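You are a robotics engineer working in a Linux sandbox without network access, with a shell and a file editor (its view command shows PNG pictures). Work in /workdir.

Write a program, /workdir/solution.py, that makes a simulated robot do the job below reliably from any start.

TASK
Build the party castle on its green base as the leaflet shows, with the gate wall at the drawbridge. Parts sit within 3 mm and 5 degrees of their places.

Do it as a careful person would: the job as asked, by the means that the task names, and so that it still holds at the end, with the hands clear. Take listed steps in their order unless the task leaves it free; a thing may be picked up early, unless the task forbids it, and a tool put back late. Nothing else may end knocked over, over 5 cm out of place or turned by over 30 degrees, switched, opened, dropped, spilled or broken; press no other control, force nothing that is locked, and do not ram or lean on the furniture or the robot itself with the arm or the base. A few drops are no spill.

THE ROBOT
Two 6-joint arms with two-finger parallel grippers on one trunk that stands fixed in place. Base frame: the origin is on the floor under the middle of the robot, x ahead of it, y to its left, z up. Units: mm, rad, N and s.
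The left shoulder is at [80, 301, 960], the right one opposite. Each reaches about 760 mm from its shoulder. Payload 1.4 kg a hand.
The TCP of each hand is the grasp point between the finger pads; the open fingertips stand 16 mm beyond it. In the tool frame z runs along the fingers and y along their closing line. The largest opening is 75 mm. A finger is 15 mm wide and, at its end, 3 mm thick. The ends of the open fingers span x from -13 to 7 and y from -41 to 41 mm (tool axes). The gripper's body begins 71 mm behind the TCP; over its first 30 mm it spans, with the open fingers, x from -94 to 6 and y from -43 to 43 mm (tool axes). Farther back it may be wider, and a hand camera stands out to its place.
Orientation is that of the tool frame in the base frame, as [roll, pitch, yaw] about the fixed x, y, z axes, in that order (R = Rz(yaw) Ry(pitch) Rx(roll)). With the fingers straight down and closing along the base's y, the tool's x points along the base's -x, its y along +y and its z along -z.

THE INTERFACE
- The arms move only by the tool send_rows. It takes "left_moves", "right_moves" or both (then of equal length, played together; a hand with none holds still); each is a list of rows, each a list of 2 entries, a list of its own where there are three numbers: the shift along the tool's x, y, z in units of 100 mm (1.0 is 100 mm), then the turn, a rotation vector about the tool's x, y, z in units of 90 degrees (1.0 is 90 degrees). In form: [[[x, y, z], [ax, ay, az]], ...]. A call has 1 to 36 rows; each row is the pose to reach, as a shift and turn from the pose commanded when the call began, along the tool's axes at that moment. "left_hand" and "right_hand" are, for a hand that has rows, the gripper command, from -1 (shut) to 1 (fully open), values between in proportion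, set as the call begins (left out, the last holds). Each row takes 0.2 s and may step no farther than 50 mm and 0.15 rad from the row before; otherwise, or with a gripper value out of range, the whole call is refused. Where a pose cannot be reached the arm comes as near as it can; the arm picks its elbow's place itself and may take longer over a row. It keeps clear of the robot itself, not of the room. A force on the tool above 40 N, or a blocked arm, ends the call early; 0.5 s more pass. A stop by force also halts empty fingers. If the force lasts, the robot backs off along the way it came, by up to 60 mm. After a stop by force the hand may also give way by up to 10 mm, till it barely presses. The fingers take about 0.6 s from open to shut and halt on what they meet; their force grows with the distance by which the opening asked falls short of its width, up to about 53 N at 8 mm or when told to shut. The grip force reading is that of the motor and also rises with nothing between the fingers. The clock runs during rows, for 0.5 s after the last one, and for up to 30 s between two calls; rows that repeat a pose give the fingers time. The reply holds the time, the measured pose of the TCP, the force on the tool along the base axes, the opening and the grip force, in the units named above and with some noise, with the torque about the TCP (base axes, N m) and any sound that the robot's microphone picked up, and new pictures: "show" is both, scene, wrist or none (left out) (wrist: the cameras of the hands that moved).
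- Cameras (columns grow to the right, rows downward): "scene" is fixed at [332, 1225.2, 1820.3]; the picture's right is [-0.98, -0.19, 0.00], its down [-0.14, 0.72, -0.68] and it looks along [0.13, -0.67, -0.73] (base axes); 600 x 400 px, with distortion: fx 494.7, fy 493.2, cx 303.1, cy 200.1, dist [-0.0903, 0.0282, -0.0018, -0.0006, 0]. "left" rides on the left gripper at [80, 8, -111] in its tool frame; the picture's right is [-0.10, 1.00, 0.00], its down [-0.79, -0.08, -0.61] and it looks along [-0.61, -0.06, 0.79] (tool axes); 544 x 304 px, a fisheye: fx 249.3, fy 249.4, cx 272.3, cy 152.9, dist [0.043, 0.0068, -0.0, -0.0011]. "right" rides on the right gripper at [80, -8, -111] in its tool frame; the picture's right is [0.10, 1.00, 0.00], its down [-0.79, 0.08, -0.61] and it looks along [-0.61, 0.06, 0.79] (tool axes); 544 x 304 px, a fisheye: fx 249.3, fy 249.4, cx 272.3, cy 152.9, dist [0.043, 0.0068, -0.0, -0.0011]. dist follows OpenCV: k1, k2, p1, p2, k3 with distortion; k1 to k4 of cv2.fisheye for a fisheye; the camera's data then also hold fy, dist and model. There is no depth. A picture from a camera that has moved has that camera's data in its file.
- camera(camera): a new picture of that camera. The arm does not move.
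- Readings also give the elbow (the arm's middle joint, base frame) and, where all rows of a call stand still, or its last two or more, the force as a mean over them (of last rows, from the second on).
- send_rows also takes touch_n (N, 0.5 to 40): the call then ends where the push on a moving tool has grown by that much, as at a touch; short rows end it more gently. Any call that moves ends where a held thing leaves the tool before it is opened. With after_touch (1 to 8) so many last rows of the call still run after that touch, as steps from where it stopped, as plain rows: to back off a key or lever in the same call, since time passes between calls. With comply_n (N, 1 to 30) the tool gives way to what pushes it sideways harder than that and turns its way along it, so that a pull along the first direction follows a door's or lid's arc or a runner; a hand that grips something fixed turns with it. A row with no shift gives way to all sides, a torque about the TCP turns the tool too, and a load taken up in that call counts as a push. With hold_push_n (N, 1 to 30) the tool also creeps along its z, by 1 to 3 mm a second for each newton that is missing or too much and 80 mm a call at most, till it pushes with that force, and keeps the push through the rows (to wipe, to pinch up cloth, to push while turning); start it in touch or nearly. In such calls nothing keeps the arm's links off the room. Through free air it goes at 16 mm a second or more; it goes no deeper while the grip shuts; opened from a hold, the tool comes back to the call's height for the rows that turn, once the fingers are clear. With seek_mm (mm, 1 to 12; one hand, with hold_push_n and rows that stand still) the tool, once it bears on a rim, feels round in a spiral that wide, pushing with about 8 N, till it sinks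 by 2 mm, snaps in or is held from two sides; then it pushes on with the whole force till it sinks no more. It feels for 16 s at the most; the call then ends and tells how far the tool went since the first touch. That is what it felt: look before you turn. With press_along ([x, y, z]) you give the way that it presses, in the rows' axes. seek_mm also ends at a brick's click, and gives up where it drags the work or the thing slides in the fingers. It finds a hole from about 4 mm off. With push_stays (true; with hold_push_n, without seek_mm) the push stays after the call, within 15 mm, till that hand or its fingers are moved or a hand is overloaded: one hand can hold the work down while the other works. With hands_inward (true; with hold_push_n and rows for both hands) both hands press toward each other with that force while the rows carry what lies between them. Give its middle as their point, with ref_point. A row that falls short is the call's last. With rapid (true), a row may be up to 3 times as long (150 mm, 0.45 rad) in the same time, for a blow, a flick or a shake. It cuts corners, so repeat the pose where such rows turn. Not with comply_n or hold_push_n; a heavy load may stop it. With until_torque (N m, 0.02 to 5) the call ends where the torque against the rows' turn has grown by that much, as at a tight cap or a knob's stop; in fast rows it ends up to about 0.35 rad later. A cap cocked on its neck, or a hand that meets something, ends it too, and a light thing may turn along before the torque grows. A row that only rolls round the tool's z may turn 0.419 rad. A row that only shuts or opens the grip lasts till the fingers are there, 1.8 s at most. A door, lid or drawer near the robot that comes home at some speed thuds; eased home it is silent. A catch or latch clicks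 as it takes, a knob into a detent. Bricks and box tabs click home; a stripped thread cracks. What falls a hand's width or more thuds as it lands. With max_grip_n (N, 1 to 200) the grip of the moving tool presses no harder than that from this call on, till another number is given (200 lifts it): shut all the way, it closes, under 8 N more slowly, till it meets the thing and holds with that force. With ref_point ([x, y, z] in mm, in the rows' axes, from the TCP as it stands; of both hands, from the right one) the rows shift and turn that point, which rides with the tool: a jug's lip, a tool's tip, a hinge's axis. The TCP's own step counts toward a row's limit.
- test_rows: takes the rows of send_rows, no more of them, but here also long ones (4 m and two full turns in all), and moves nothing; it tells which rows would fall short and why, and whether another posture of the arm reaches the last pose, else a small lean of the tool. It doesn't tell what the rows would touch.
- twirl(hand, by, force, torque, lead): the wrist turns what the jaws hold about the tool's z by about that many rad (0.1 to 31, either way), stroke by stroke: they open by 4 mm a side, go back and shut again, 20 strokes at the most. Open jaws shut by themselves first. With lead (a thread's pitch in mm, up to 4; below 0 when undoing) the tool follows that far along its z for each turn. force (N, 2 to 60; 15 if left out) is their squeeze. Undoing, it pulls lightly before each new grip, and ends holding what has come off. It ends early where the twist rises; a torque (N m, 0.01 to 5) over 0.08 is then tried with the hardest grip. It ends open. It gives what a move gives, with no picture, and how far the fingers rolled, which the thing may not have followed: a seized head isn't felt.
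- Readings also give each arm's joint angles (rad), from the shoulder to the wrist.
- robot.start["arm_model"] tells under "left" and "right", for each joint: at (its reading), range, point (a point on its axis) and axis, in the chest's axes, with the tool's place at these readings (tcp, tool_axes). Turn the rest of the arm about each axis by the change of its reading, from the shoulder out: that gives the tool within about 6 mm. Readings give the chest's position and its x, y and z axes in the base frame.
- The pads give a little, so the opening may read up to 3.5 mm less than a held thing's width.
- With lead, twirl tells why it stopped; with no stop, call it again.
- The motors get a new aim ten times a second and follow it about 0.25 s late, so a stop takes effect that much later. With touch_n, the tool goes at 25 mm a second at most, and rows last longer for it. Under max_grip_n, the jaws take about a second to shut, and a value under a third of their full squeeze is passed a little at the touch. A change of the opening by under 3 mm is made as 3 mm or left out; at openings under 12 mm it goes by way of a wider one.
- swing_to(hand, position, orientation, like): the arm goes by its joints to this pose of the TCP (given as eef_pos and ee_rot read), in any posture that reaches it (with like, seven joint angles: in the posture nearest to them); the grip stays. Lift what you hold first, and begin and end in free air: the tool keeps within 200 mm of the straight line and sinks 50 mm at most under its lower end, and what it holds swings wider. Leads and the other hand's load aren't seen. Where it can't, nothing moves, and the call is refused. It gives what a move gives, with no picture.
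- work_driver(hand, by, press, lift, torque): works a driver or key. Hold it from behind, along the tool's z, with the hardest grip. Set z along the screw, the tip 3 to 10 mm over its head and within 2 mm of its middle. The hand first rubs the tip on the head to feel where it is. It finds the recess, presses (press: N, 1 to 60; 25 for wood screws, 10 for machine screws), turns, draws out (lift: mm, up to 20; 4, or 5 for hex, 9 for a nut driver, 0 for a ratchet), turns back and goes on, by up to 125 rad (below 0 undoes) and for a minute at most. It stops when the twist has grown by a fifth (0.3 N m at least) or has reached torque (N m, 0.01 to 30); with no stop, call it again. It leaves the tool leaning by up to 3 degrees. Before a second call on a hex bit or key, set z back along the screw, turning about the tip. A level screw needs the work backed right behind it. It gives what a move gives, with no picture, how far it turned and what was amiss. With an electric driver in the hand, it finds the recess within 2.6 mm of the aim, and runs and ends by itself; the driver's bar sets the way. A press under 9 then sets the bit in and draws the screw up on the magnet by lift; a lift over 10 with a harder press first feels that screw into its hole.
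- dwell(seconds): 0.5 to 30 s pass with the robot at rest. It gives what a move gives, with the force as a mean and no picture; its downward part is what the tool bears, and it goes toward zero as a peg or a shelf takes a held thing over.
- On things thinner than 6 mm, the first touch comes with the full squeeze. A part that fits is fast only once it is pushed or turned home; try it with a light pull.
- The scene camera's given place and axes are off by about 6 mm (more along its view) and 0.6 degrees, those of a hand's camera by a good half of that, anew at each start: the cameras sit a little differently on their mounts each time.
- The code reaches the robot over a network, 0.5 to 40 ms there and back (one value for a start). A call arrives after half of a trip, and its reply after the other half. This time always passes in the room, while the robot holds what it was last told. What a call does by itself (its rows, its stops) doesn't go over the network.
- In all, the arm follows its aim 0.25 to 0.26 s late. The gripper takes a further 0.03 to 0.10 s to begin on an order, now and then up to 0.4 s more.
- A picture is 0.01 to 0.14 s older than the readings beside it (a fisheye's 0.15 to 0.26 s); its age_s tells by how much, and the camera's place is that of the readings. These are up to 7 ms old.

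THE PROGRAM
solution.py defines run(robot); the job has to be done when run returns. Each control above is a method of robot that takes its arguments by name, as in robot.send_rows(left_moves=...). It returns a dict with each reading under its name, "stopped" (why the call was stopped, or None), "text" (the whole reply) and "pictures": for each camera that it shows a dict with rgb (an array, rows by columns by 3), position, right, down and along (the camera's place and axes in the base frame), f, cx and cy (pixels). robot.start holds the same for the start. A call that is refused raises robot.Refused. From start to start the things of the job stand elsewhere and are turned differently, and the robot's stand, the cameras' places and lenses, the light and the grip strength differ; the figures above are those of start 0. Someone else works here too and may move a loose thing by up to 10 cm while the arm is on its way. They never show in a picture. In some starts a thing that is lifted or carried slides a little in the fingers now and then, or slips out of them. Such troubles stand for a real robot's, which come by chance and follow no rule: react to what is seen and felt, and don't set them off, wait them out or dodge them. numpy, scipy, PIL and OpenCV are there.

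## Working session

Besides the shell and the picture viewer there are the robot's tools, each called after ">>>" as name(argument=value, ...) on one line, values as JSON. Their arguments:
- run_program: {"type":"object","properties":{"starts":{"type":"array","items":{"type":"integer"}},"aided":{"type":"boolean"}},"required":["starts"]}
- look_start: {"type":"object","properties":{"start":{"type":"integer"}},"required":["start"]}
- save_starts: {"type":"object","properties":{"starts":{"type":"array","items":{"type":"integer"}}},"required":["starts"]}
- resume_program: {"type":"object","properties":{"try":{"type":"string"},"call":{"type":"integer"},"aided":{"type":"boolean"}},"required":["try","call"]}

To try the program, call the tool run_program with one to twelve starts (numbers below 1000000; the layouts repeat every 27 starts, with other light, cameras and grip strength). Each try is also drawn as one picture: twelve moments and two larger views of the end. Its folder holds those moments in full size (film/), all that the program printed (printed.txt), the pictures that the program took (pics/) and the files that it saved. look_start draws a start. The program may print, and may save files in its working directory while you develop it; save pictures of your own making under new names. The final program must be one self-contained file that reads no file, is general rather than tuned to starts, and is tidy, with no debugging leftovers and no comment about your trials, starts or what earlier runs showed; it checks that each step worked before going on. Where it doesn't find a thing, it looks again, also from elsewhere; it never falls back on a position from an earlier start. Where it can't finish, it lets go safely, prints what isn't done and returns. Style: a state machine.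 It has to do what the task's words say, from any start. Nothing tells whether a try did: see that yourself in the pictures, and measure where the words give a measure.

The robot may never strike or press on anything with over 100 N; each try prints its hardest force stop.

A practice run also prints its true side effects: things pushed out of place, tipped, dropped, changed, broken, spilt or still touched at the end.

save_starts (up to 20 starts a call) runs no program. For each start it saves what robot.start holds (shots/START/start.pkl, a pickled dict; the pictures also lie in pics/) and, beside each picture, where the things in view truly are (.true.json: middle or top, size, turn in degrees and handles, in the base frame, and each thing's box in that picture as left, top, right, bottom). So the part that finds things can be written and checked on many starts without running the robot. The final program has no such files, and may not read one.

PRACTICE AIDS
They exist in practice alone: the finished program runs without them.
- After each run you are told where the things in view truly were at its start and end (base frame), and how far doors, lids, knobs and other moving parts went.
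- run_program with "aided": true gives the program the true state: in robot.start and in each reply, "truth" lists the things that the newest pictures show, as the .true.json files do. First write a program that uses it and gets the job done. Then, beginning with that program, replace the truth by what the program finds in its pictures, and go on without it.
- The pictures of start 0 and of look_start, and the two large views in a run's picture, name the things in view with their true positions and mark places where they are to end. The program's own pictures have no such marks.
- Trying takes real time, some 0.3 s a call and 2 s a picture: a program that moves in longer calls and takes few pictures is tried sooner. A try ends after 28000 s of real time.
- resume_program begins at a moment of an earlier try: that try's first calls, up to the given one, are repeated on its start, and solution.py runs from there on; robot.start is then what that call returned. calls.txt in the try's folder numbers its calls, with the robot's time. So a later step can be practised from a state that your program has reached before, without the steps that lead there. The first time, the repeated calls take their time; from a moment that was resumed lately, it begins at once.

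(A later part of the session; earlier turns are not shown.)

```bash
cd /workdir && cat src/y_workshop.py
```

```text
# ---------------------------------------------------------------- the robot at its table

KIT = collections.Counter(slot.kind for step in STEPS for slot in step)
LOW = Body(np.eye(4), Shape([box((170, 1500), (-1500, 1500), (600, 852))]))  # where things not yet seen may stand
FAR = Body(np.eye(4), Shape([box((560, 1500), (-1500, 1500), (600, 1500))]))
SURVEY = [(260, 300), (260, 560), (440, 600), (450, 330), (640, 590), (650, 360), (560, 470), (330, 440),
          (270, -180), (280, -400), (460, -420), (460, -200), (650, -350), (620, -160), (370, -300)]
CAMERA_DOUBT = spread(3, 0.7)
HOLD_DOUBT, SLIDE_DOUBT = spread([1.5, 0.3, 1.5], [0.6, 2.5, 0.6]), spread([3, 0.5, 3], [1.2, 5, 1.2])
FLAG_HOLD_DOUBT = spread(1.5, 2.5)  # a flag can turn on its pole between the pads
IN_PLACE = spread([0.5, 0.5, 0.3], [0.6, 0.6, 1.5])
FLAG_LEAN = frame(Z * FLAG_DEPTH / 2) @ turn(Y, 3.4 * DEG) @ frame(-Z * FLAG_DEPTH / 2)  # its pennant tips it in its hole


def turned_weight(weight, pose):
    """A weight matrix given along a pose's axes, along the outer axes."""
    axes = np.kron(np.eye(2), pose[:3, :3])
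    return axes @ weight @ axes.T


class Workshop:
    """Both arms, what is known of the things round them, and the moves and looks that every step is made of."""

    def __init__(self, robot):
        self.arms = [Arm(robot, side) for side in SIDES]
        self.arms[0].other, self.arms[1].other = self.arms[::-1]
        self.chance = np.random.default_rng(0)
        self.base = None
        self.parts = []
        self.placed = {}  # the part in each slot that is filled
        self.fixtures = []
        self.fences = [LOW, FAR]

    # ---- what is where

    def things(self):
        held = [arm.load for arm in self.arms]
        return [thing for thing in [self.base, *self.parts] if thing and thing not in held]

    def free_arms(self):
        return [arm for arm in self.arms if not arm.load]

    def loose(self):
        return [part for part in self.things()[1:] if part not in self.placed.values()]

    def missing(self):
        return KIT - collections.Counter(part.kind for part in self.parts)

    def obstacles(self, without=None):
        lowered = [Body(shifted(fixture.pose, -Z * TOUCH), fixture.shape) for fixture in self.fixtures]
        return [TABLE_TOP, *self.fences, *lowered, *(thing for thing in self.things() if thing is not without)]

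    def ground(self, points, margin=0.0):
        """The height of the table, board or base under each point; with a margin, points near an edge count as beyond it."""
        heights = np.full(len(points), TABLE)
        for body in [self.base, *(fixture for fixture in self.fixtures if fixture.kind in HOLDERS)]:
            half = body.shape.solids[0].corners.max(0)[:2]
            inside = (abs(apply(inverse(body.pose), points)[:, :2]) < half - margin).all(1)
            heights[inside] = BASE_TOP if body is self.base else TABLE + BOARD_HEIGHT
        return heights

    def straighten(self, part):
        """Takes the small errors out of a loose part's pose that show in how it rests."""
        axes = part.pose[:3, :3]
        nearest = axes[:, abs(axes[2]).argmax()] * np.sign(axes[2, abs(axes[2]).argmax()])
        if nearest[2] > math.cos(5 * DEG):
            part.pose = nudge(part.pose, np.concatenate([np.zeros(3), cross(nearest, Z)]))
        corners = part.corners
        part.pose = shifted(part.pose, Z * np.clip((self.ground(corners, 5) - corners[:, 2]).max(), 0, 6))

    def seat(self, slot):
        """Where a part has to go, as the parts that are to hold it stand."""
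        pose = self.base.pose @ slot.pose
        if not slot.supports:
            return pose
        mouth, spots, moved = pose[:3, 3] + Z * slot.depth, [], []
        for support in slot.supports:
            due = self.base.pose @ support.pose
            spots.append(mouth + 0.73 * (due[:3, 3] - mouth) * [1, 1, 0])
            moved.append(apply(self.placed[support].pose @ inverse(due), spots[-1]))
        twist = cross(unit(spots[-1] - spots[0]), unit(moved[-1] - moved[0])) * Z
        return nudge(pose, np.concatenate([np.mean(moved, 0) - np.mean(spots, 0), twist]))

    def blocked(self, slot, part):
        """Whether another loose part is in a part's way into a slot."""
        skin = apply(self.seat(slot), part_balls(part.shape)[..., :3].reshape(-1, 3))
        return any(other.distance(skin + Z * rise).min() < 0 for other in self.loose() if other is not part for rise in (0, slot.depth))

    def free_rests(self, part):
        """Poses in which a part could be set down on flat, free spots, the roomiest spot first."""
        grid = np.array(list(itertools.product(np.arange(200.0, 640, 15), np.arange(-480.0, 640, 15), [TABLE])))
        outline = ConvexHull(np.vstack([body.corners for body in self.fixtures + self.things()])[:, :2]).equations
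        grid = grid[(grid[:, :2] @ outline[:, :2].T + outline[:, 2]).max(1) < -40]
        grid[:, 2] = self.ground(grid)
        flat = np.all([self.ground(grid + offset) == grid[:, 2] for offset in circle(42, 0, 12)], 0)
        grid = grid[flat & (grid[:, 2] < BASE_TOP)]
        room = np.min([body.distance(grid + Z * 16) for body in self.things() + self.fences if body is not part]
                      + [np.where(height > 12, np.inf, height) for height in (body.distance(grid + Z * 16) + 6 for body in self.fixtures)], 0)
        merit = np.minimum(room, 110) - 0.25 * np.min([abs(norm((grid - hub(sign))[:, :2]) - 390) for sign in SIDES.values()], 0)
        merit[room < 48] = -np.inf
        while len(grid) and np.isfinite(merit.max()):
            spot = grid[merit.argmax()]
            merit[norm(grid - spot) < 85] = -np.inf
            rests = [resting(part.kind, lean) for lean, _ in HANDLING[part.kind].rests]
            poses = [standing(*spot, yaw * DEG) @ shifted(rest, -apply(rest, part.shape.centre) * [1, 1, 0])
                     for rest, (_, yaw) in zip(rests, HANDLING[part.kind].rests)]
            skin = part_balls(part.shape)[..., :3].reshape(-1, 3)
            yield [pose for pose in poses if min(body.distance(apply(pose, skin) + Z * 10).min()
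                                                 for body in self.obstacles(part)) > 9]

    # ---- moving

    def space(self, arm, more=()):
        """Everything that an arm has to keep clear of as things stand."""
        other = arm.other.bodies() + ([arm.other.load] if arm.other.load else [])
        return Space(arm, [*self.obstacles(), *other, *more], arm.opening, arm.load and Body(arm.hold, arm.load.shape))

    def try_move(self, arm, posture):
        """Takes an arm to a posture, if there is a free way."""
        found = route(self.space(arm), arm.joints, posture, self.chance)
        if found:
            arm.follow(found[0], np.clip(10 + found[1], 14, 44))
        return bool(found)

    def move(self, arm, posture):
        if not self.try_move(arm, posture):
            raise Trouble(f"no free way for the {arm.side} arm")

    def rise(self, arm):
        """Lifts a hand straight up, as far as it needs to come free with what it holds."""
        tools = np.array([shifted(arm.tool, Z * height) for height in range(0, 130, 8)])
        postures = arm.calibration.backward(tools)
        count = max(1, np.cumprod(arm.calibration.leeway(postures) > -0.05).sum())
        best = self.space(arm).clearance(np.nan_to_num(postures[:count]), 9.0).argmax()
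        if best:
            arm.line(tools[best], 12)

    def park(self, arm):
        if stride(arm.parked, arm.joints) > 30:
            self.move(arm, arm.parked)
            arm.synchronise()

    # ---- looking

    def vantages(self, arm, points, distances, cost, more=()):
        """Free postures that have the points in the picture, in the order of cost(postures, eyes)."""
        postures, eyes = lookouts(arm, np.mean(points, 0), *distances, self.chance)
        space, order, room = self.space(arm, more), np.argsort(cost(postures, eyes)), ROOMY + 20 * bool(more)
        for first in range(0, len(order), 40):
            batch = postures[order[first:first + 40]]
            for posture in batch[space.clearance(batch, room) >= room]:
                if arm.camera(posture).unhidden(points, () if more else arm.other.bodies()).mean() > 0.85:
                    yield posture

    def look_from(self, arm, postures):
        """A picture from the first of some postures that the arm can get to, in a list; or an empty list."""
        for posture in itertools.islice(postures, 3):
            if self.try_move(arm, posture):
                return [arm.look()]
        return []

    def look_down(self, arm, spot, radius, distances):
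        """A picture of a spot from as steeply above as the arm conveniently can."""
        return self.look_from(arm, self.vantages(arm, np.add(circle(radius, 0, 8), spot), distances, lambda postures, eyes: (
            0.25 * stride(postures, arm.joints) + 400 * np.arccos(unit(eyes - spot)[:, 2]))))

    def find_base(self):
        for (x, y), arm in itertools.product([(440, 55), (520, 150), (360, -50), (400, 200), (520, -80)], self.free_arms()):
            views = self.look_down(arm, (x, y, BASE_TOP), 150, (400, 470))
            pose = spot_base(views[0]) if views else None
            self.park(arm)
            if pose is not None:
                return pose
        return None

    def base_views(self, arm, count):
        """Pictures of the base and what stands on it, from postures as unlike one another as can be."""
        taken, views = [arm.joints], []
        top = max(thing.corners[:, 2].max() for thing in [self.base, *self.placed.values()]) - BASE_TOP
        rim = apply(self.base.pose, circle(90, 0.3 * top, 8) + circle(90, top, 8))
        for _ in range(count):
            views += self.look_from(arm, self.vantages(arm, rim, np.add((170, 380), top / 2), lambda postures, eyes: (
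                0.2 * stride(postures, taken[-1]) - np.min([stride(postures, earlier) for earlier in taken], 0))))
            taken.append(arm.joints)
        self.park(arm)
        return views

    def calibrate(self):
        """Finds where each camera sits from its view of the fingers, and each arm's errors from views of the base.
        Returns the pictures, if enough of them agree."""
        views = []
        for arm in self.arms:
            own = self.base_views(arm, 12)
            first, fingers = own[0], Body(np.eye(4), hand_shape(round(arm.opening)))
            screens = first.screens
            for view in own:
                view.pose, view.screens, view.gripper = arm.given_mount, [], Body(frame((0, 0, -1000)), fingers.shape)
            fit(own[:8], [fingers], [Belief(first, spread(3, 0.35))]
                + [Belief(view, spread(0.001, 0.001), np.eye(4), first) for view in own[1:8]], reaches=(12, 8, 4, 2, 1.5))
            arm.calibration.mount = first.pose
            for view in own:
                view.screens, view.gripper = screens, arm.gripper()
            views += own
        for reaches in ((25, 15, 8, 4, 2, 1.5), (12, 8, 4, 2, 1.5), (8, 4, 2, 1.5)):
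            fixes = []
            for view in views:
                view.pose = view.arm.calibration.camera(view.read, view.strain)
                sightings, covariances = fit([view], [self.base], [Belief(view, spread(15, 4))], reaches=reaches)
                count, share = agreement(sightings, self.base)
                if count > 150 and share > 0.7:
                    fixes.append(base_fix(view.arm.calibration, view, self.base, covariances[view]))
            if not fixes:
                return []
            misses = calibrate([arm.calibration for arm in self.arms], fixes, self.base)
        for view in views:
            view.pose = view.arm.calibration.camera(view.read, view.strain)
        agreed = [sum(miss < 8 for fix, miss in zip(fixes, misses) if fix.calibration is arm.calibration) for arm in self.arms]
        return views if min(agreed) >= 7 else []

    def survey(self, spots):
        """Pictures of spots on the table, each by the arm on its side."""
        views = []
        for arm in self.arms:
            own = [(x, y, TABLE + 40) for x, y in spots if (y - 40) * arm.sign > 0]
            if own:
                self.park(arm.other)
                arm.grip(0, 1, max_grip_n=10)
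            for spot in own:
                views += self.look_down(arm, spot, 80, (270, 400))
        return views

    def recognise(self, views):
        """Adds the parts and fixtures that are not yet known and that the pictures show."""
        for kind in ("leaflet", "gate", "rack", "wall", "rack", "blue roof", "purple roof", "tower", "flag", "stand", "flag"):
            known = self.things() + self.fixtures
            if kind in FIXTURES and not any(fixture.kind == kind for fixture in self.fixtures):
                self.fixtures += search(kind, 1, views, known)
            elif self.missing()[kind]:
                self.parts += search(kind, self.missing()[kind], views, known)
        for part in self.loose():
            self.straighten(part)

    def confirm(self, thing, views, belief, reaches=(16, 10, 5, 2.5, 1.5)):
        """Fits a thing to pictures, as the last of them has it. It keeps its pose if it is not there, or (None) if
        they can't tell."""
        before, earlier = thing.pose, [copy.copy(view) for view in views[:-1]]
        beliefs = [belief] + [Belief(view, spread(1.5, 0.3)) for view in earlier]
        sightings = fit(earlier + views[-1:], [thing], beliefs, self.things() + self.fixtures, reaches)[0]
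        verdict = shown(sightings[-1:], [thing])
        if not verdict:
            thing.pose = before
        return verdict

    def best_fit(self, part, starts, views, weight):
        """Puts a part where it fits the pictures best: where it is thought to be, or else near one of some other poses."""
        fits = []
        for part.pose in [part.pose, *starts]:
            sightings = fit(views, [part], [Belief(part, weight)], self.things(), (8, 4, 2, 1.5))[0]
            count, total = sum(each.agreeing() for each in sightings), sum(len(each.points) for each in sightings)
            fits.append((1.8 * count - 0.8 * total - 15 * bool(fits), part.pose))
            if agreement(sightings[-1:], part)[1] > 0.72:
                break
        part.pose = max(fits, key=lambda entry: entry[0])[1]

    def find_slide(self, arm, views):
        """Looks for the held part wherever it may have slid to since it was taken."""
        tool = arm.load.pose @ inverse(arm.hold)
        closing, pads = tool[:3, 1], tool @ frame(Z * 6)
        starts = [shifted(pads @ turn(Y, angle * DEG) @ frame(-Z * 6) @ arm.first_hold, distance * (closing * closing[2] - Z))
                  for angle in (0, -10, 10, -20, 20) for distance in (0, 7, 14, 21, 28)]
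        self.best_fit(arm.load, starts, views, turned_weight(SLIDE_DOUBT, tool))

    def find_twist(self, slot, flag, views):
        """Looks for a flag in its roof whichever way its pennant may point, and notes how it stands."""
        seat = self.seat(slot)
        flag.pose, *starts = (standing(*seat[:3, 3], yaw_of(flag.pose) + angle * DEG) @ FLAG_LEAN
                              for angle in sorted(range(-180, 180, 12), key=abs))
        self.best_fit(flag, starts, views, spread([0.7, 0.7, 0.7], [1.3, 1.3, 6]))
        flag.stance = inverse(self.base.pose) @ flag.pose

    def gone(self, view):
        """The loose things that a picture should show and doesn't."""
        absent = []
        for part in self.loose() + [self.base] * (not self.placed):
            pose = part.pose
            if norm(part.centre - view.pose[:3, 3]) < 420 and view.shows(part.corners).mean() > 0.6:
                if self.confirm(part, [view], Belief(part, spread(5, 4))) is False or norm(difference(part.pose, pose)[:3]) > 14:
                    absent.append(part)
                part.pose = pose
        return absent

    def castle_beliefs(self, views):
        """What is known of the cameras, the base and the parts on it before they are fitted to pictures."""
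        base = self.base
        return ([Belief(view, CAMERA_DOUBT) for view in views] + [Belief(base, spread([2, 2, 0.05], [0.05, 0.05, 0.7]))]
                + [Belief(part, IN_PLACE, part.stance, base) for part in self.placed.values()])

    def fit_castle(self, views, part=None, belief=None):
        """Fits the cameras and the castle to pictures, and then a part too if its belief is given; returns the sightings."""
        built, beliefs = [self.base, *self.placed.values()], self.castle_beliefs(views)
        others = [*self.things(), *self.fixtures, *([part] if part else [])]
        if belief:
            return fit(views, built + [part], beliefs + [belief], others, (6, 3, 2, 1.5))[0]
        return fit(views, built, beliefs, others, (16, 8, 4, 2))[0]

    def check_castle(self, views, part=None):
        """Fits the cameras and the castle to pictures; returns the pieces of it that they should show and don't."""
        sightings = self.fit_castle(views, part)
        unsure = [(slot, flag) for slot, flag in self.placed.items() if slot in FLAGS and shown(sightings, [flag]) is False]
        for slot, flag in unsure:
            self.find_twist(slot, flag, views)
        if unsure:
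            sightings = self.fit_castle(views, part)
        return [body for body in [self.base, *self.placed.values()] if shown(sightings, [body]) is False]
```

```bash
cd /workdir && cat src/z_builder.py
```

```text
# ---------------------------------------------------------------- the job, state by state

MOST_STEPS, MOST_TROUBLES = 500, 40
MOST_TWIST, MOST_TURNS = 2.4 * DEG, 5  # how far a pennant may point off its way, and how often it is turned back
MOST_POSTS = 3  # how many places the watching camera tries before it makes do with a poor view


class Builder(Workshop):
    """The state machine: each state does one step, checks it, and returns the next state.

    prepare > take_stock > choose > approach > grasp > carry > post_observer > line_up > push_home > check_place > choose ...
    A part that can't be put in as it can be taken goes by way of set_down. A flag that points the wrong way leads to
    reach_flag > turn_flag, doubt about the castle to inspect, and any trouble to recover.
    """

    def __init__(self, robot):
        super().__init__(robot)
        self.refused = robot.Refused
        self.troubles = 0
        self.failures = collections.Counter()  # how often each thing that was tried has gone wrong
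        self.calibrated = False
        self.searching = True  # whether parts have to be looked for
        self.doubtful = False  # whether the castle has to be looked over
        self.clues = []  # where parts were last seen that are no longer there
        self.views, self.posts = [], []
        self.slot = self.part = self.take = self.rest = self.change = self.side = None

    @property
    def arm(self):
        return self.take.arm

    @property
    def twist(self):
        """How far the flag in hand points off the way that the leaflet shows."""
        return yaw_of(self.part.stance)

    def run(self, state):
        for _ in range(MOST_STEPS):
            try:
                state = state()
            except (Trouble, self.refused) as trouble:
                print(f"{state.__name__}: {trouble}")
                self.troubles += 1
                state = self.recover
            if state is None or self.troubles >= MOST_TROUBLES:
                break
        self.finish()

    # ---- getting to know the table

    def prepare(self):
        for arm in self.arms:
            arm.synchronise()
            arm.grip(FULL_OPENING, 1)
        for arm in self.arms:
            self.park(arm)
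        pose = self.find_base()
        if pose is None:
            raise Trouble("the base is not to be seen")
        self.base = Thing("base", pose)
        self.views = self.calibrate()
        if not self.views:
            raise Trouble("the pictures of the base don't agree")
        self.calibrated = True
        return self.take_stock

    def take_stock(self):
        """Looks for the parts that are missing: near where they were last seen, then all over the table."""
        self.fences.append(LOW)
        rounds = [[spot + offset[:2] for spot in self.clues for offset in ring]
                  for ring in ([(0, 0), (40, 40)], circle(110, 0, 5))] * bool(self.clues)
        for spots in rounds + [SURVEY, np.add(SURVEY, (45, -50))]:
            self.views += self.survey(spots)
            self.recognise(self.views)
            if not self.missing():
                break
        edge = min(body.corners[:, 1].min() for body in self.things() + self.fixtures) - 25
        self.fences = [Body(np.eye(4), Shape([box((560, 1500), (-1500, edge), (600, 1500))]))]
        if not any(fixture.kind == "leaflet" for fixture in self.fixtures):
            self.fences.append(Body(frame(X * 120), FAR.shape))
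        self.views, self.clues, self.searching = [], [], False
        return self.choose

    def forget(self, things):
        """Notes that things are not where they were thought to be."""
        parts = [part for part in self.parts if part in things]
        self.parts = [part for part in self.parts if part not in parts]
        self.placed = {slot: part for slot, part in self.placed.items() if part not in parts}
        self.views, self.clues = [], self.clues + [part.centre[:2] for part in parts]
        self.searching |= bool(parts)
        self.doubtful |= self.base in things
        return self.choose

    def inspect(self):
        """Looks the castle over from several sides; what is not in its place has to be found and put in again."""
        for arm in self.arms:
            self.park(arm)
        views = [view for arm in self.free_arms() for view in self.base_views(arm, 4 // len(self.free_arms()))]
        absent = self.check_castle(views)
        if self.base in absent:
            pose = self.find_base()
            if pose is None:
                raise Trouble("the base is not to be seen")
            change = pose @ inverse(self.base.pose)
            for thing in [self.base, *self.placed.values()]:
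                thing.pose = change @ thing.pose
            return self.inspect
        self.forget(absent)
        self.doubtful = False
        return self.choose

    # ---- planning

    def open_slots(self):
        """The empty slots of the first step of the leaflet that has any."""
        return next(filter(None, ([slot for slot in step if slot not in self.placed] for step in STEPS)), [])

    def choose(self):
        """Picks the next slot, the part for it and the way to take that."""
        if self.doubtful:
            return self.inspect
        if self.take and self.arm.load:
            return self.carry if self.rest is None else self.set_down
        if self.searching:
            return self.take_stock
        for self.slot in FLAGS:
            self.part = self.placed.get(self.slot)
            if self.part and abs(self.twist) > MOST_TWIST and self.failures[self.slot] < MOST_TURNS:
                return self.reach_flag
        slots = self.open_slots()
        picks = {part: self.ways_to_take(part) for part in self.loose() if any(slot.kind == part.kind for slot in slots)}
        now, later = {}, {}
        for slot in slots:
            others = [Thing(other.kind, self.base.pose @ other.pose) for other in slots if other is not slot]
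            now[slot], later[slot] = (put_options(self.arms, self.obstacles() + more, slot.kind, slot_ways(self.base, slot))
                                      for more in ([], others))
        pairs = [(slot, part) for slot in slots for part in picks if part.kind == slot.kind and not self.blocked(slot, part)]
        for self.slot, self.part in ranked_jobs(*({(slot, part): rough_cost(picks[part], puts[slot]) for slot, part in pairs}
                                                  for puts in (now, later))):
            plan = (*cheapest(picks[self.part], now[self.slot]), None)
            if plan[0] > HANDLING[self.part.kind].regrasp + 4:
                plan = min(plan, self.staging(picks[self.part], now[self.slot]), key=lambda each: each[0])
            cost, self.take, self.rest = plan
            if np.isfinite(cost):
                return self.approach
        if picks and self.failures[tuple(slots)] < 2:
            self.failures[tuple(slots)] += 1
            return self.forget(picks)
        return None

    def ways_to_take(self, part):
        options = pick_options(self.arms, self.obstacles(part), part, self.lift_for(part))
        for key, take in options.details.items():
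            options.costs[key] += 6 * self.failures[part, take.arm, id(take.grasp)]
        return options

    def lift_for(self, part):
        """How far a part has to rise to be free: more if it is stuck in the castle."""
        inside = (abs(apply(inverse(self.base.pose), part.centre)[:2]) < 100).all()
        return max(LIFT, BASE_TOP + TOWER_TOP + HOVER - part.pose[2, 3]) if inside and part.kind in ("wall", "gate") else LIFT

    def staging(self, pick, put):
        """The best plan by way of one or two set-downs: its cost, the first take and the first pose to set the part down in."""
        best, stages, regrasp = (np.inf, None, None), [], pick.handling.regrasp
        if np.isfinite(pick.costs.min() + put.costs.min()):
            for poses in itertools.islice(self.free_rests(self.part), 9):
                stages += [(pose, put_options(self.arms, self.obstacles(self.part), self.part.kind, [Way(pose, [LIFT], 0.0)]))
                           for pose in poses]
                onward = [cheapest(options, put)[0] for _, options in stages]
                for (pose, options), direct in zip(stages, onward):
                    first, take = cheapest(pick, options)
                    if np.isfinite(first):
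                        rest = min([direct] + [regrasp + cheapest(options, second)[0] + last
                                               for (_, second), last in zip(stages, onward) if np.isfinite(last)])
                        best = min(best, (first + regrasp + rest, take, pose), key=lambda plan: plan[0])
                if best[0] < 2 * regrasp:
                    break
        return best

    # ---- taking a part

    def approach(self):
        """Looks at the part and its neighbours from above, before the hand goes down among them."""
        arm, part = self.arm, self.part
        part.pose = self.take.pose
        self.park(arm.other)
        near = arm.calibration.backward(backed_off(part.pose @ self.take.tool, BACK_OFF))
        self.views = self.look_from(arm, self.vantages(arm, np.add(circle(65, 0, 8), part.centre), (210, 330),
                                                       lambda postures, eyes: stride(postures, near) - eyes[:, 2], [LOW]))
        absent = self.gone(self.views[0]) if self.views else []
        if absent:
            return self.forget(absent)
        arm.grip(self.take.opening, 3)
        return self.grasp

    def grasp(self):
        """Brings the fingers round the part, looking on the way, shuts them and lifts it."""
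        arm, part, take = self.arm, self.part, self.take
        self.failures[part, arm, id(take.grasp)] += 1
        level = abs(part.pose[2, :3]).max() > 0.9999 and part.kind != "flag"
        belief = Belief(part, spread(5, [0.7, 0.7, 4] if level else 4))
        if self.views:
            self.confirm(part, self.views, belief)
        self.move(arm, arm.calibration.backward(backed_off(part.pose @ take.tool, BACK_OFF)))
        for distance, pace in ((20, 16), (0, 9)):
            self.views.append(arm.look())
            if self.confirm(part, self.views, belief, (10, 5, 2.5, 1.5)) is False:
                return self.forget([part])
            arm.line(backed_off(part.pose @ take.tool, distance), pace)
        self.confirm(part, self.views + [arm.look()], belief, (6, 3, 1.5))
        if norm(difference(arm.tool, part.pose @ take.tool)[:3]) > 2.0:
            arm.trim(part.pose @ take.tool)
        self.views = []
        hold = squared(inverse(arm.tool) @ part.pose, take.grasp)
        force = HANDLING[part.kind].force
        gently = take.skew > 0 and part.kind in ("wall", "gate")
        arm.grip(0, 7, max_grip_n=3 if gently else force)
        if not gently and not self.holding():
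            arm.grip(0, 5)
            if not self.holding():
                raise Trouble(f"the fingers stop at {arm.opening:.1f} mm on the {part.kind}")
        arm.load, arm.hold, arm.first_hold, arm.release = part, hold, hold, min(take.opening, take.grasp.width + 18)
        arm.line(shifted(arm.tool, Z * take.lift), 12)
        arm.grip(0, 3, max_grip_n=force)
        self.check_hold()
        self.failures[part, arm, id(take.grasp)] -= 1
        return self.choose

    def holding(self):
        return -3.6 < self.arm.opening - self.take.grasp.width < 2.5

    def check_hold(self):
        """Makes sure that the part is in the fingers; a tower shows the hand's own camera how it sits there."""
        arm, part = self.arm, self.part
        if not self.holding():
            raise Trouble(f"the {part.kind} is not held as it should be")
        if part.kind == "tower":
            self.find_slide(arm, [arm.look()])
            arm.hold = inverse(arm.tool) @ part.pose

    # ---- putting it down to take it anew

    def set_down(self):
        """Puts the held part down as planned, or else on any free spot."""
        arm, part = self.arm, self.part
        self.park(arm.other)
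        planned = [] if self.rest is None else [[self.rest]]
        ways = (best_way(arm, self.obstacles(), [Way(pose, [LIFT], 0.0) for pose in poses])
                for poses in itertools.chain(planned, self.free_rests(part)) if poses)
        way = next(filter(None, ways), None)
        if way is None:
            raise Trouble(f"the {part.kind} can't be set down as it is held")
        self.move(arm, arm.calibration.backward(shifted(way.pose, Z * LIFT) @ inverse(arm.hold)))
        self.check_hold()
        arm.line(shifted(way.pose, -Z * 5) @ inverse(arm.hold), 9)
        self.let_go()
        part.pose = way.pose
        if self.confirm(part, [arm.look()], Belief(part, spread(4, 3))) is False:
            return self.forget([part])
        self.straighten(part)
        return self.choose

    def let_go(self):
        arm = self.arm
        arm.load = None
        arm.grip(arm.release, 4)
        arm.line(backed_off(arm.tool, BACK_OFF), 14)

    # ---- putting it in its place

    def carry(self):
        """Brings the part over its slot, high enough to be clear even if it has slid down in the fingers."""
        arm, part = self.arm, self.part
        self.park(arm.other)
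        slots = [slot for slot in self.open_slots() if slot.kind == part.kind and not self.blocked(slot, part)]
        for self.slot in sorted(slots, key=lambda slot, planned=self.slot: slot is not planned):
            way = best_way(arm, self.obstacles(), slot_ways(self.base, self.slot))
            if way:
                self.change, self.posts = inverse(self.base.pose @ self.slot.pose) @ way.pose, []
                postures = arm.calibration.backward(np.array([shifted(self.entry(), Z * (HOVER + more)) for more in (20, 10, 0)])
                                                    @ inverse(arm.hold))
                free = (arm.calibration.leeway(postures) > 0) & (self.space(arm).clearance(np.nan_to_num(postures)) > SNUG)
                self.move(arm, postures[free.argmax() if free.any() else -1])
                return self.post_observer
        return self.set_down

    def post_observer(self):
        """Brings the other arm's camera to where it sees the part and its slot from the side."""
        arm, part, slot = self.arm, self.part, self.slot
        goal = self.seat(slot) @ self.change
        tools = np.array([shifted(goal, Z * rise) for rise in (0, slot.depth / 2, slot.depth + 2 * HOVER)]) @ inverse(arm.hold)
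        postures = arm.calibration.backward(np.array([*tools, backed_off(tools[0], BACK_OFF)]))
        swept = [body for posture in postures[~np.isnan(postures).any(1)] for body in arm.bodies(posture, arm.release)]
        mouth, hand = self.entry()[:3, 3], arm.bodies()
        facing = unit((arm.camera(arm.joints).pose[:3, 3] - mouth) * [1, 1, 0])
        marks = [self.placed[support] for support in slot.supports] or [self.base]

        def awkwardness(_, eyes):
            ways = unit(eyes - mouth)
            tried = sum(np.maximum(0, 300 - 600 * norm(ways - unit(post - mouth))) for post in self.posts)
            return norm(eyes - mouth) + 200 * abs(ways @ facing) + 300 * abs(ways[..., 2] - 0.55) + tried

        def clarity(posture):
            camera = arm.other.camera(posture)
            counts = [(norm(apply(body.pose, Sighting(camera, body, self.things() + hand + [part]).points) - mouth) < 95).sum()
                      for body in [part, *marks]]
            return 1 / np.mean(1 / (np.array(counts) + 1.0)) / (100 + awkwardness(posture, camera.pose[:3, 3])) ** 2

        arm.other.grip(0, 1, max_grip_n=10)
        found = self.vantages(arm.other, np.add(circle(50, 0, 8), mouth), (170, 400), awkwardness, swept + [Body(goal, part.shape)])
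        self.look_from(arm.other, sorted(itertools.islice(found, 40), key=clarity, reverse=True))
        self.posts.append(arm.other.camera(arm.other.joints).pose[:3, 3])
        return self.line_up

    def entry(self):
        """The held part's pose as it is about to enter its slot."""
        goal = self.seat(self.slot) @ self.change
        return goal @ frame(Z * (self.slot.depth - self.change[2, 3]) / self.change[2, 2])

    def measure(self, free=True):
        """Finds how the held part stands to the castle, with both cameras; tells whether the watching one shows it well.
        While the part is `free` of its slot, it is looked for wherever it may have slid to."""
        arm, part, mount = self.arm, self.part, self.arm.calibration.mount
        if not self.holding():
            raise Trouble(f"the {part.kind} has slipped out")
        views = [arm.look(), arm.other.look()]
        part.pose = arm.tool @ arm.hold
        absent = self.check_castle(views, part)
        self.doubtful |= bool(absent)
        if self.base in absent or any(self.placed[support] in absent for support in self.slot.supports):
            raise Trouble("the castle is not as it was")
        part.pose = expected = views[0].pose @ inverse(mount) @ arm.hold
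        if free:
            self.find_slide(arm, views)
        hold, doubt = mount @ inverse(views[0].pose) @ part.pose, FLAG_HOLD_DOUBT
        if part.kind != "flag":
            hold, doubt = squared(hold, self.take.grasp), turned_weight(HOLD_DOUBT, arm.tool)
        part.pose = views[0].pose @ inverse(mount) @ hold
        belief = Belief(part, doubt, inverse(mount) @ hold, views[0])
        sightings = self.fit_castle(views, part, belief)
        count, share = agreement([sighting for sighting in sightings if sighting.view is views[1]], part)
        if shown(sightings, [part]):
            arm.hold = mount @ inverse(views[0].pose) @ part.pose
        else:
            part.pose = expected
        return count >= 15 and share > 0.55 or len(self.posts) >= MOST_POSTS

    def line_up(self):
        """Corrects the hand till a dip of the shoulder would take the part into its slot, and makes that dip."""
        arm, part, handling = self.arm, self.part, HANDLING[self.part.kind]
        chosen, strains = None, []
        if not self.measure():
            return self.post_observer
        for attempt in range(22):
            if chosen is None:
                joints = arm.calibration.backward(nudge(self.entry(), difference(arm.tool @ arm.hold, part.pose)) @ inverse(arm.hold))
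                if not arm.calibration.leeway(joints) > -0.1:
                    break
                arm.shake_to(joints + SHOULDER * HOVER / arm.slopes()[2, 1])
                strains.append(arm.aim - arm.read)
            if not self.measure():
                return self.post_observer
            entry = self.entry()
            angle, pose = arm.dipped(entry[2, 3])
            miss = handling.weights * difference(pose, entry)
            if max(abs(miss[:3] @ entry[:3, :2]).max() + abs(miss[5]), *abs(miss[3:5])) < handling.play * (1 + attempt / 30):
                arm.dip(angle - 4 / arm.slopes()[2, 1])
                self.measure()
                miss = difference(part.pose, self.entry())
                if miss[2] < -1.8 and norm(miss[:2]) < 3.5 and norm(miss[3:5]) < 6 * DEG:
                    return self.push_home
                chosen = None
                continue
            chosen, step = finest_step(handling.weights[:, None] * arm.slopes(), miss, handling.play)
            if chosen is not None:
                arm.shake(arm.read + step + np.nansum(strains, 0) / (0.5 + np.isfinite(strains).sum(0)), chosen)
                strains.append(np.where(chosen, arm.aim - arm.read, np.nan))
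        raise Trouble(f"the {self.slot.name} doesn't go in")

    def push_home(self):
        arm, part, slot = self.arm, self.part, self.slot
        for beyond, near in ((3, 1.5), (3, 2.5), (6, min(slot.depth / 2, 15))):
            goal = self.seat(slot) @ self.change @ frame(-Z * beyond)
            arm.line(nudge(arm.tool, difference(goal @ inverse(arm.hold), part.pose @ inverse(arm.hold))), 10)
            self.measure(free=False)
            if part.pose[2, 3] < (self.seat(slot) @ self.change)[2, 3] + near:
                self.let_go()
                return self.check_place
        raise Trouble(f"the {slot.name} sticks")

    def check_place(self):
        """Looks at the part with the hand drawn back; it counts as placed only if it is seen to be home."""
        arm, part, slot = self.arm, self.part, self.slot
        views = [arm.look(), arm.other.look()]
        seat = self.seat(slot)
        part.pose = nearest_like(seat @ standing(0, 0, 0, yaw_of(self.change)), part.kind, seat)
        part.stance = slot.pose
        self.doubtful |= bool(self.check_castle(views, part))
        if slot in FLAGS:
            self.find_twist(slot, part, views)
        sightings = [each for each in self.fit_castle(views, part, Belief(part, spread(2, 3))) if each.body is part]
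        if shown(sightings, [part]) is False:
            self.doubtful = True
            return self.forget([part])
        middle = Z * np.mean([*(point[2] for each in sightings for point in each.points[each.found]), part.shape.centre[2]])
        miss = apply(part.pose, middle) - apply(self.seat(slot), middle)
        if miss[2] > 2.3 or norm(miss[:2]) > 4 or lean_of(part.pose) > 7 * DEG:
            raise Trouble(f"the {slot.name} is not home")
        self.placed[slot] = part
        self.doubtful |= not self.open_slots()
        return self.choose

    # ---- turning a flag

    def reach_flag(self):
        """Brings the open fingers round the pennant of a flag that points the wrong way."""
        self.failures[self.slot] += 1
        flag, twist = self.part, self.twist
        take = way_to_turn(self.arms, self.obstacles(flag), flag, twist)
        if take is None:
            raise Trouble(f"the {self.slot.name} is out of reach")
        self.take, arm, tool = take, take.arm, take.pose @ take.tool
        self.park(arm.other)
        arm.release = FULL_OPENING
        arm.grip(FULL_OPENING, 3)
        self.move(arm, arm.calibration.backward(backed_off(tool, BACK_OFF)))
        seen = self.watch_flag()
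        if self.twist * twist < 0 or abs(self.twist - twist) > 10 * DEG:
            return self.choose
        arm.line(nudge(tool, difference(arm.tool, seen)), 10)
        self.side = np.sign(twist)
        return self.turn_flag

    def watch_flag(self):
        """Finds how the flag stands; returns the tool's pose as the castle shows it."""
        views = [self.arm.look()]
        self.doubtful |= bool(self.check_castle(views, self.part))
        self.find_twist(self.slot, self.part, views)
        if self.doubtful:
            raise Trouble("the castle is not as it was")
        return views[0].pose @ inverse(self.arm.calibration.mount)

    def turn_flag(self):
        """Closes one finger against the pennant, a little farther each time, till that points the right way."""
        arm, flag, side, lag = self.arm, self.part, self.side, -2.0
        tool = self.watch_flag()
        for share in (0.6, 0.8, 0.9, 1, 1, 1, 1):
            goal = flag.pose @ turn(Z, -share * self.twist)
            width = touching(tool, goal, side) - lag
            if side * self.twist < MOST_TWIST / 2 or not width > 12:
                break
            for opening in (width + 5, width, FULL_OPENING):
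                arm.grip(opening, 4, max_grip_n=3)
            flag.pose, flag.stance = goal, inverse(self.base.pose) @ goal
            tool = self.watch_flag()
            lag = touching(tool, flag.pose, side) - width
        self.let_go()
        return self.choose

    # ---- when things go wrong, and the end

    def recover(self):
        """Gets the hands clear, and goes on from what they hold."""
        if not self.calibrated:
            return self.prepare
        if self.take is None:
            return self.choose
        arm, part = self.arm, self.part
        if arm.load:
            arm.grip(0, 4)
            if not self.holding():
                self.let_go()
                self.doubtful = bool(self.placed)
                return self.forget([part])
            self.try_move(arm.other, arm.other.parked)
            self.rise(arm)
            self.failures[part] += 1
            if self.failures[part] % 3 == 0 and HANDLING[part.kind].regrasp < 20:
                self.failures[part, arm, id(self.take.grasp)] += 1
                return self.set_down
        elif part.distance(arm.tool[None, :3, 3])[0] < 25:
            arm.release = self.take.opening
            self.let_go()
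        return self.choose

    def finish(self):
        """Puts down what is still held, takes the hands away and reports."""
        steps = [self.set_down] * bool(self.take and self.arm.load) + [functools.partial(self.park, arm) for arm in self.arms]
        for step in steps:
            try:
                step()
            except (Trouble, self.refused) as trouble:
                print(f"finish: {trouble}")
        undone = [slot.name for step in STEPS for slot in step if slot not in self.placed]
        print("Not done: " + ", ".join(undone) if undone else "The castle is built.")


def run(robot):
    builder = Builder(robot)
    builder.run(builder.prepare)
```

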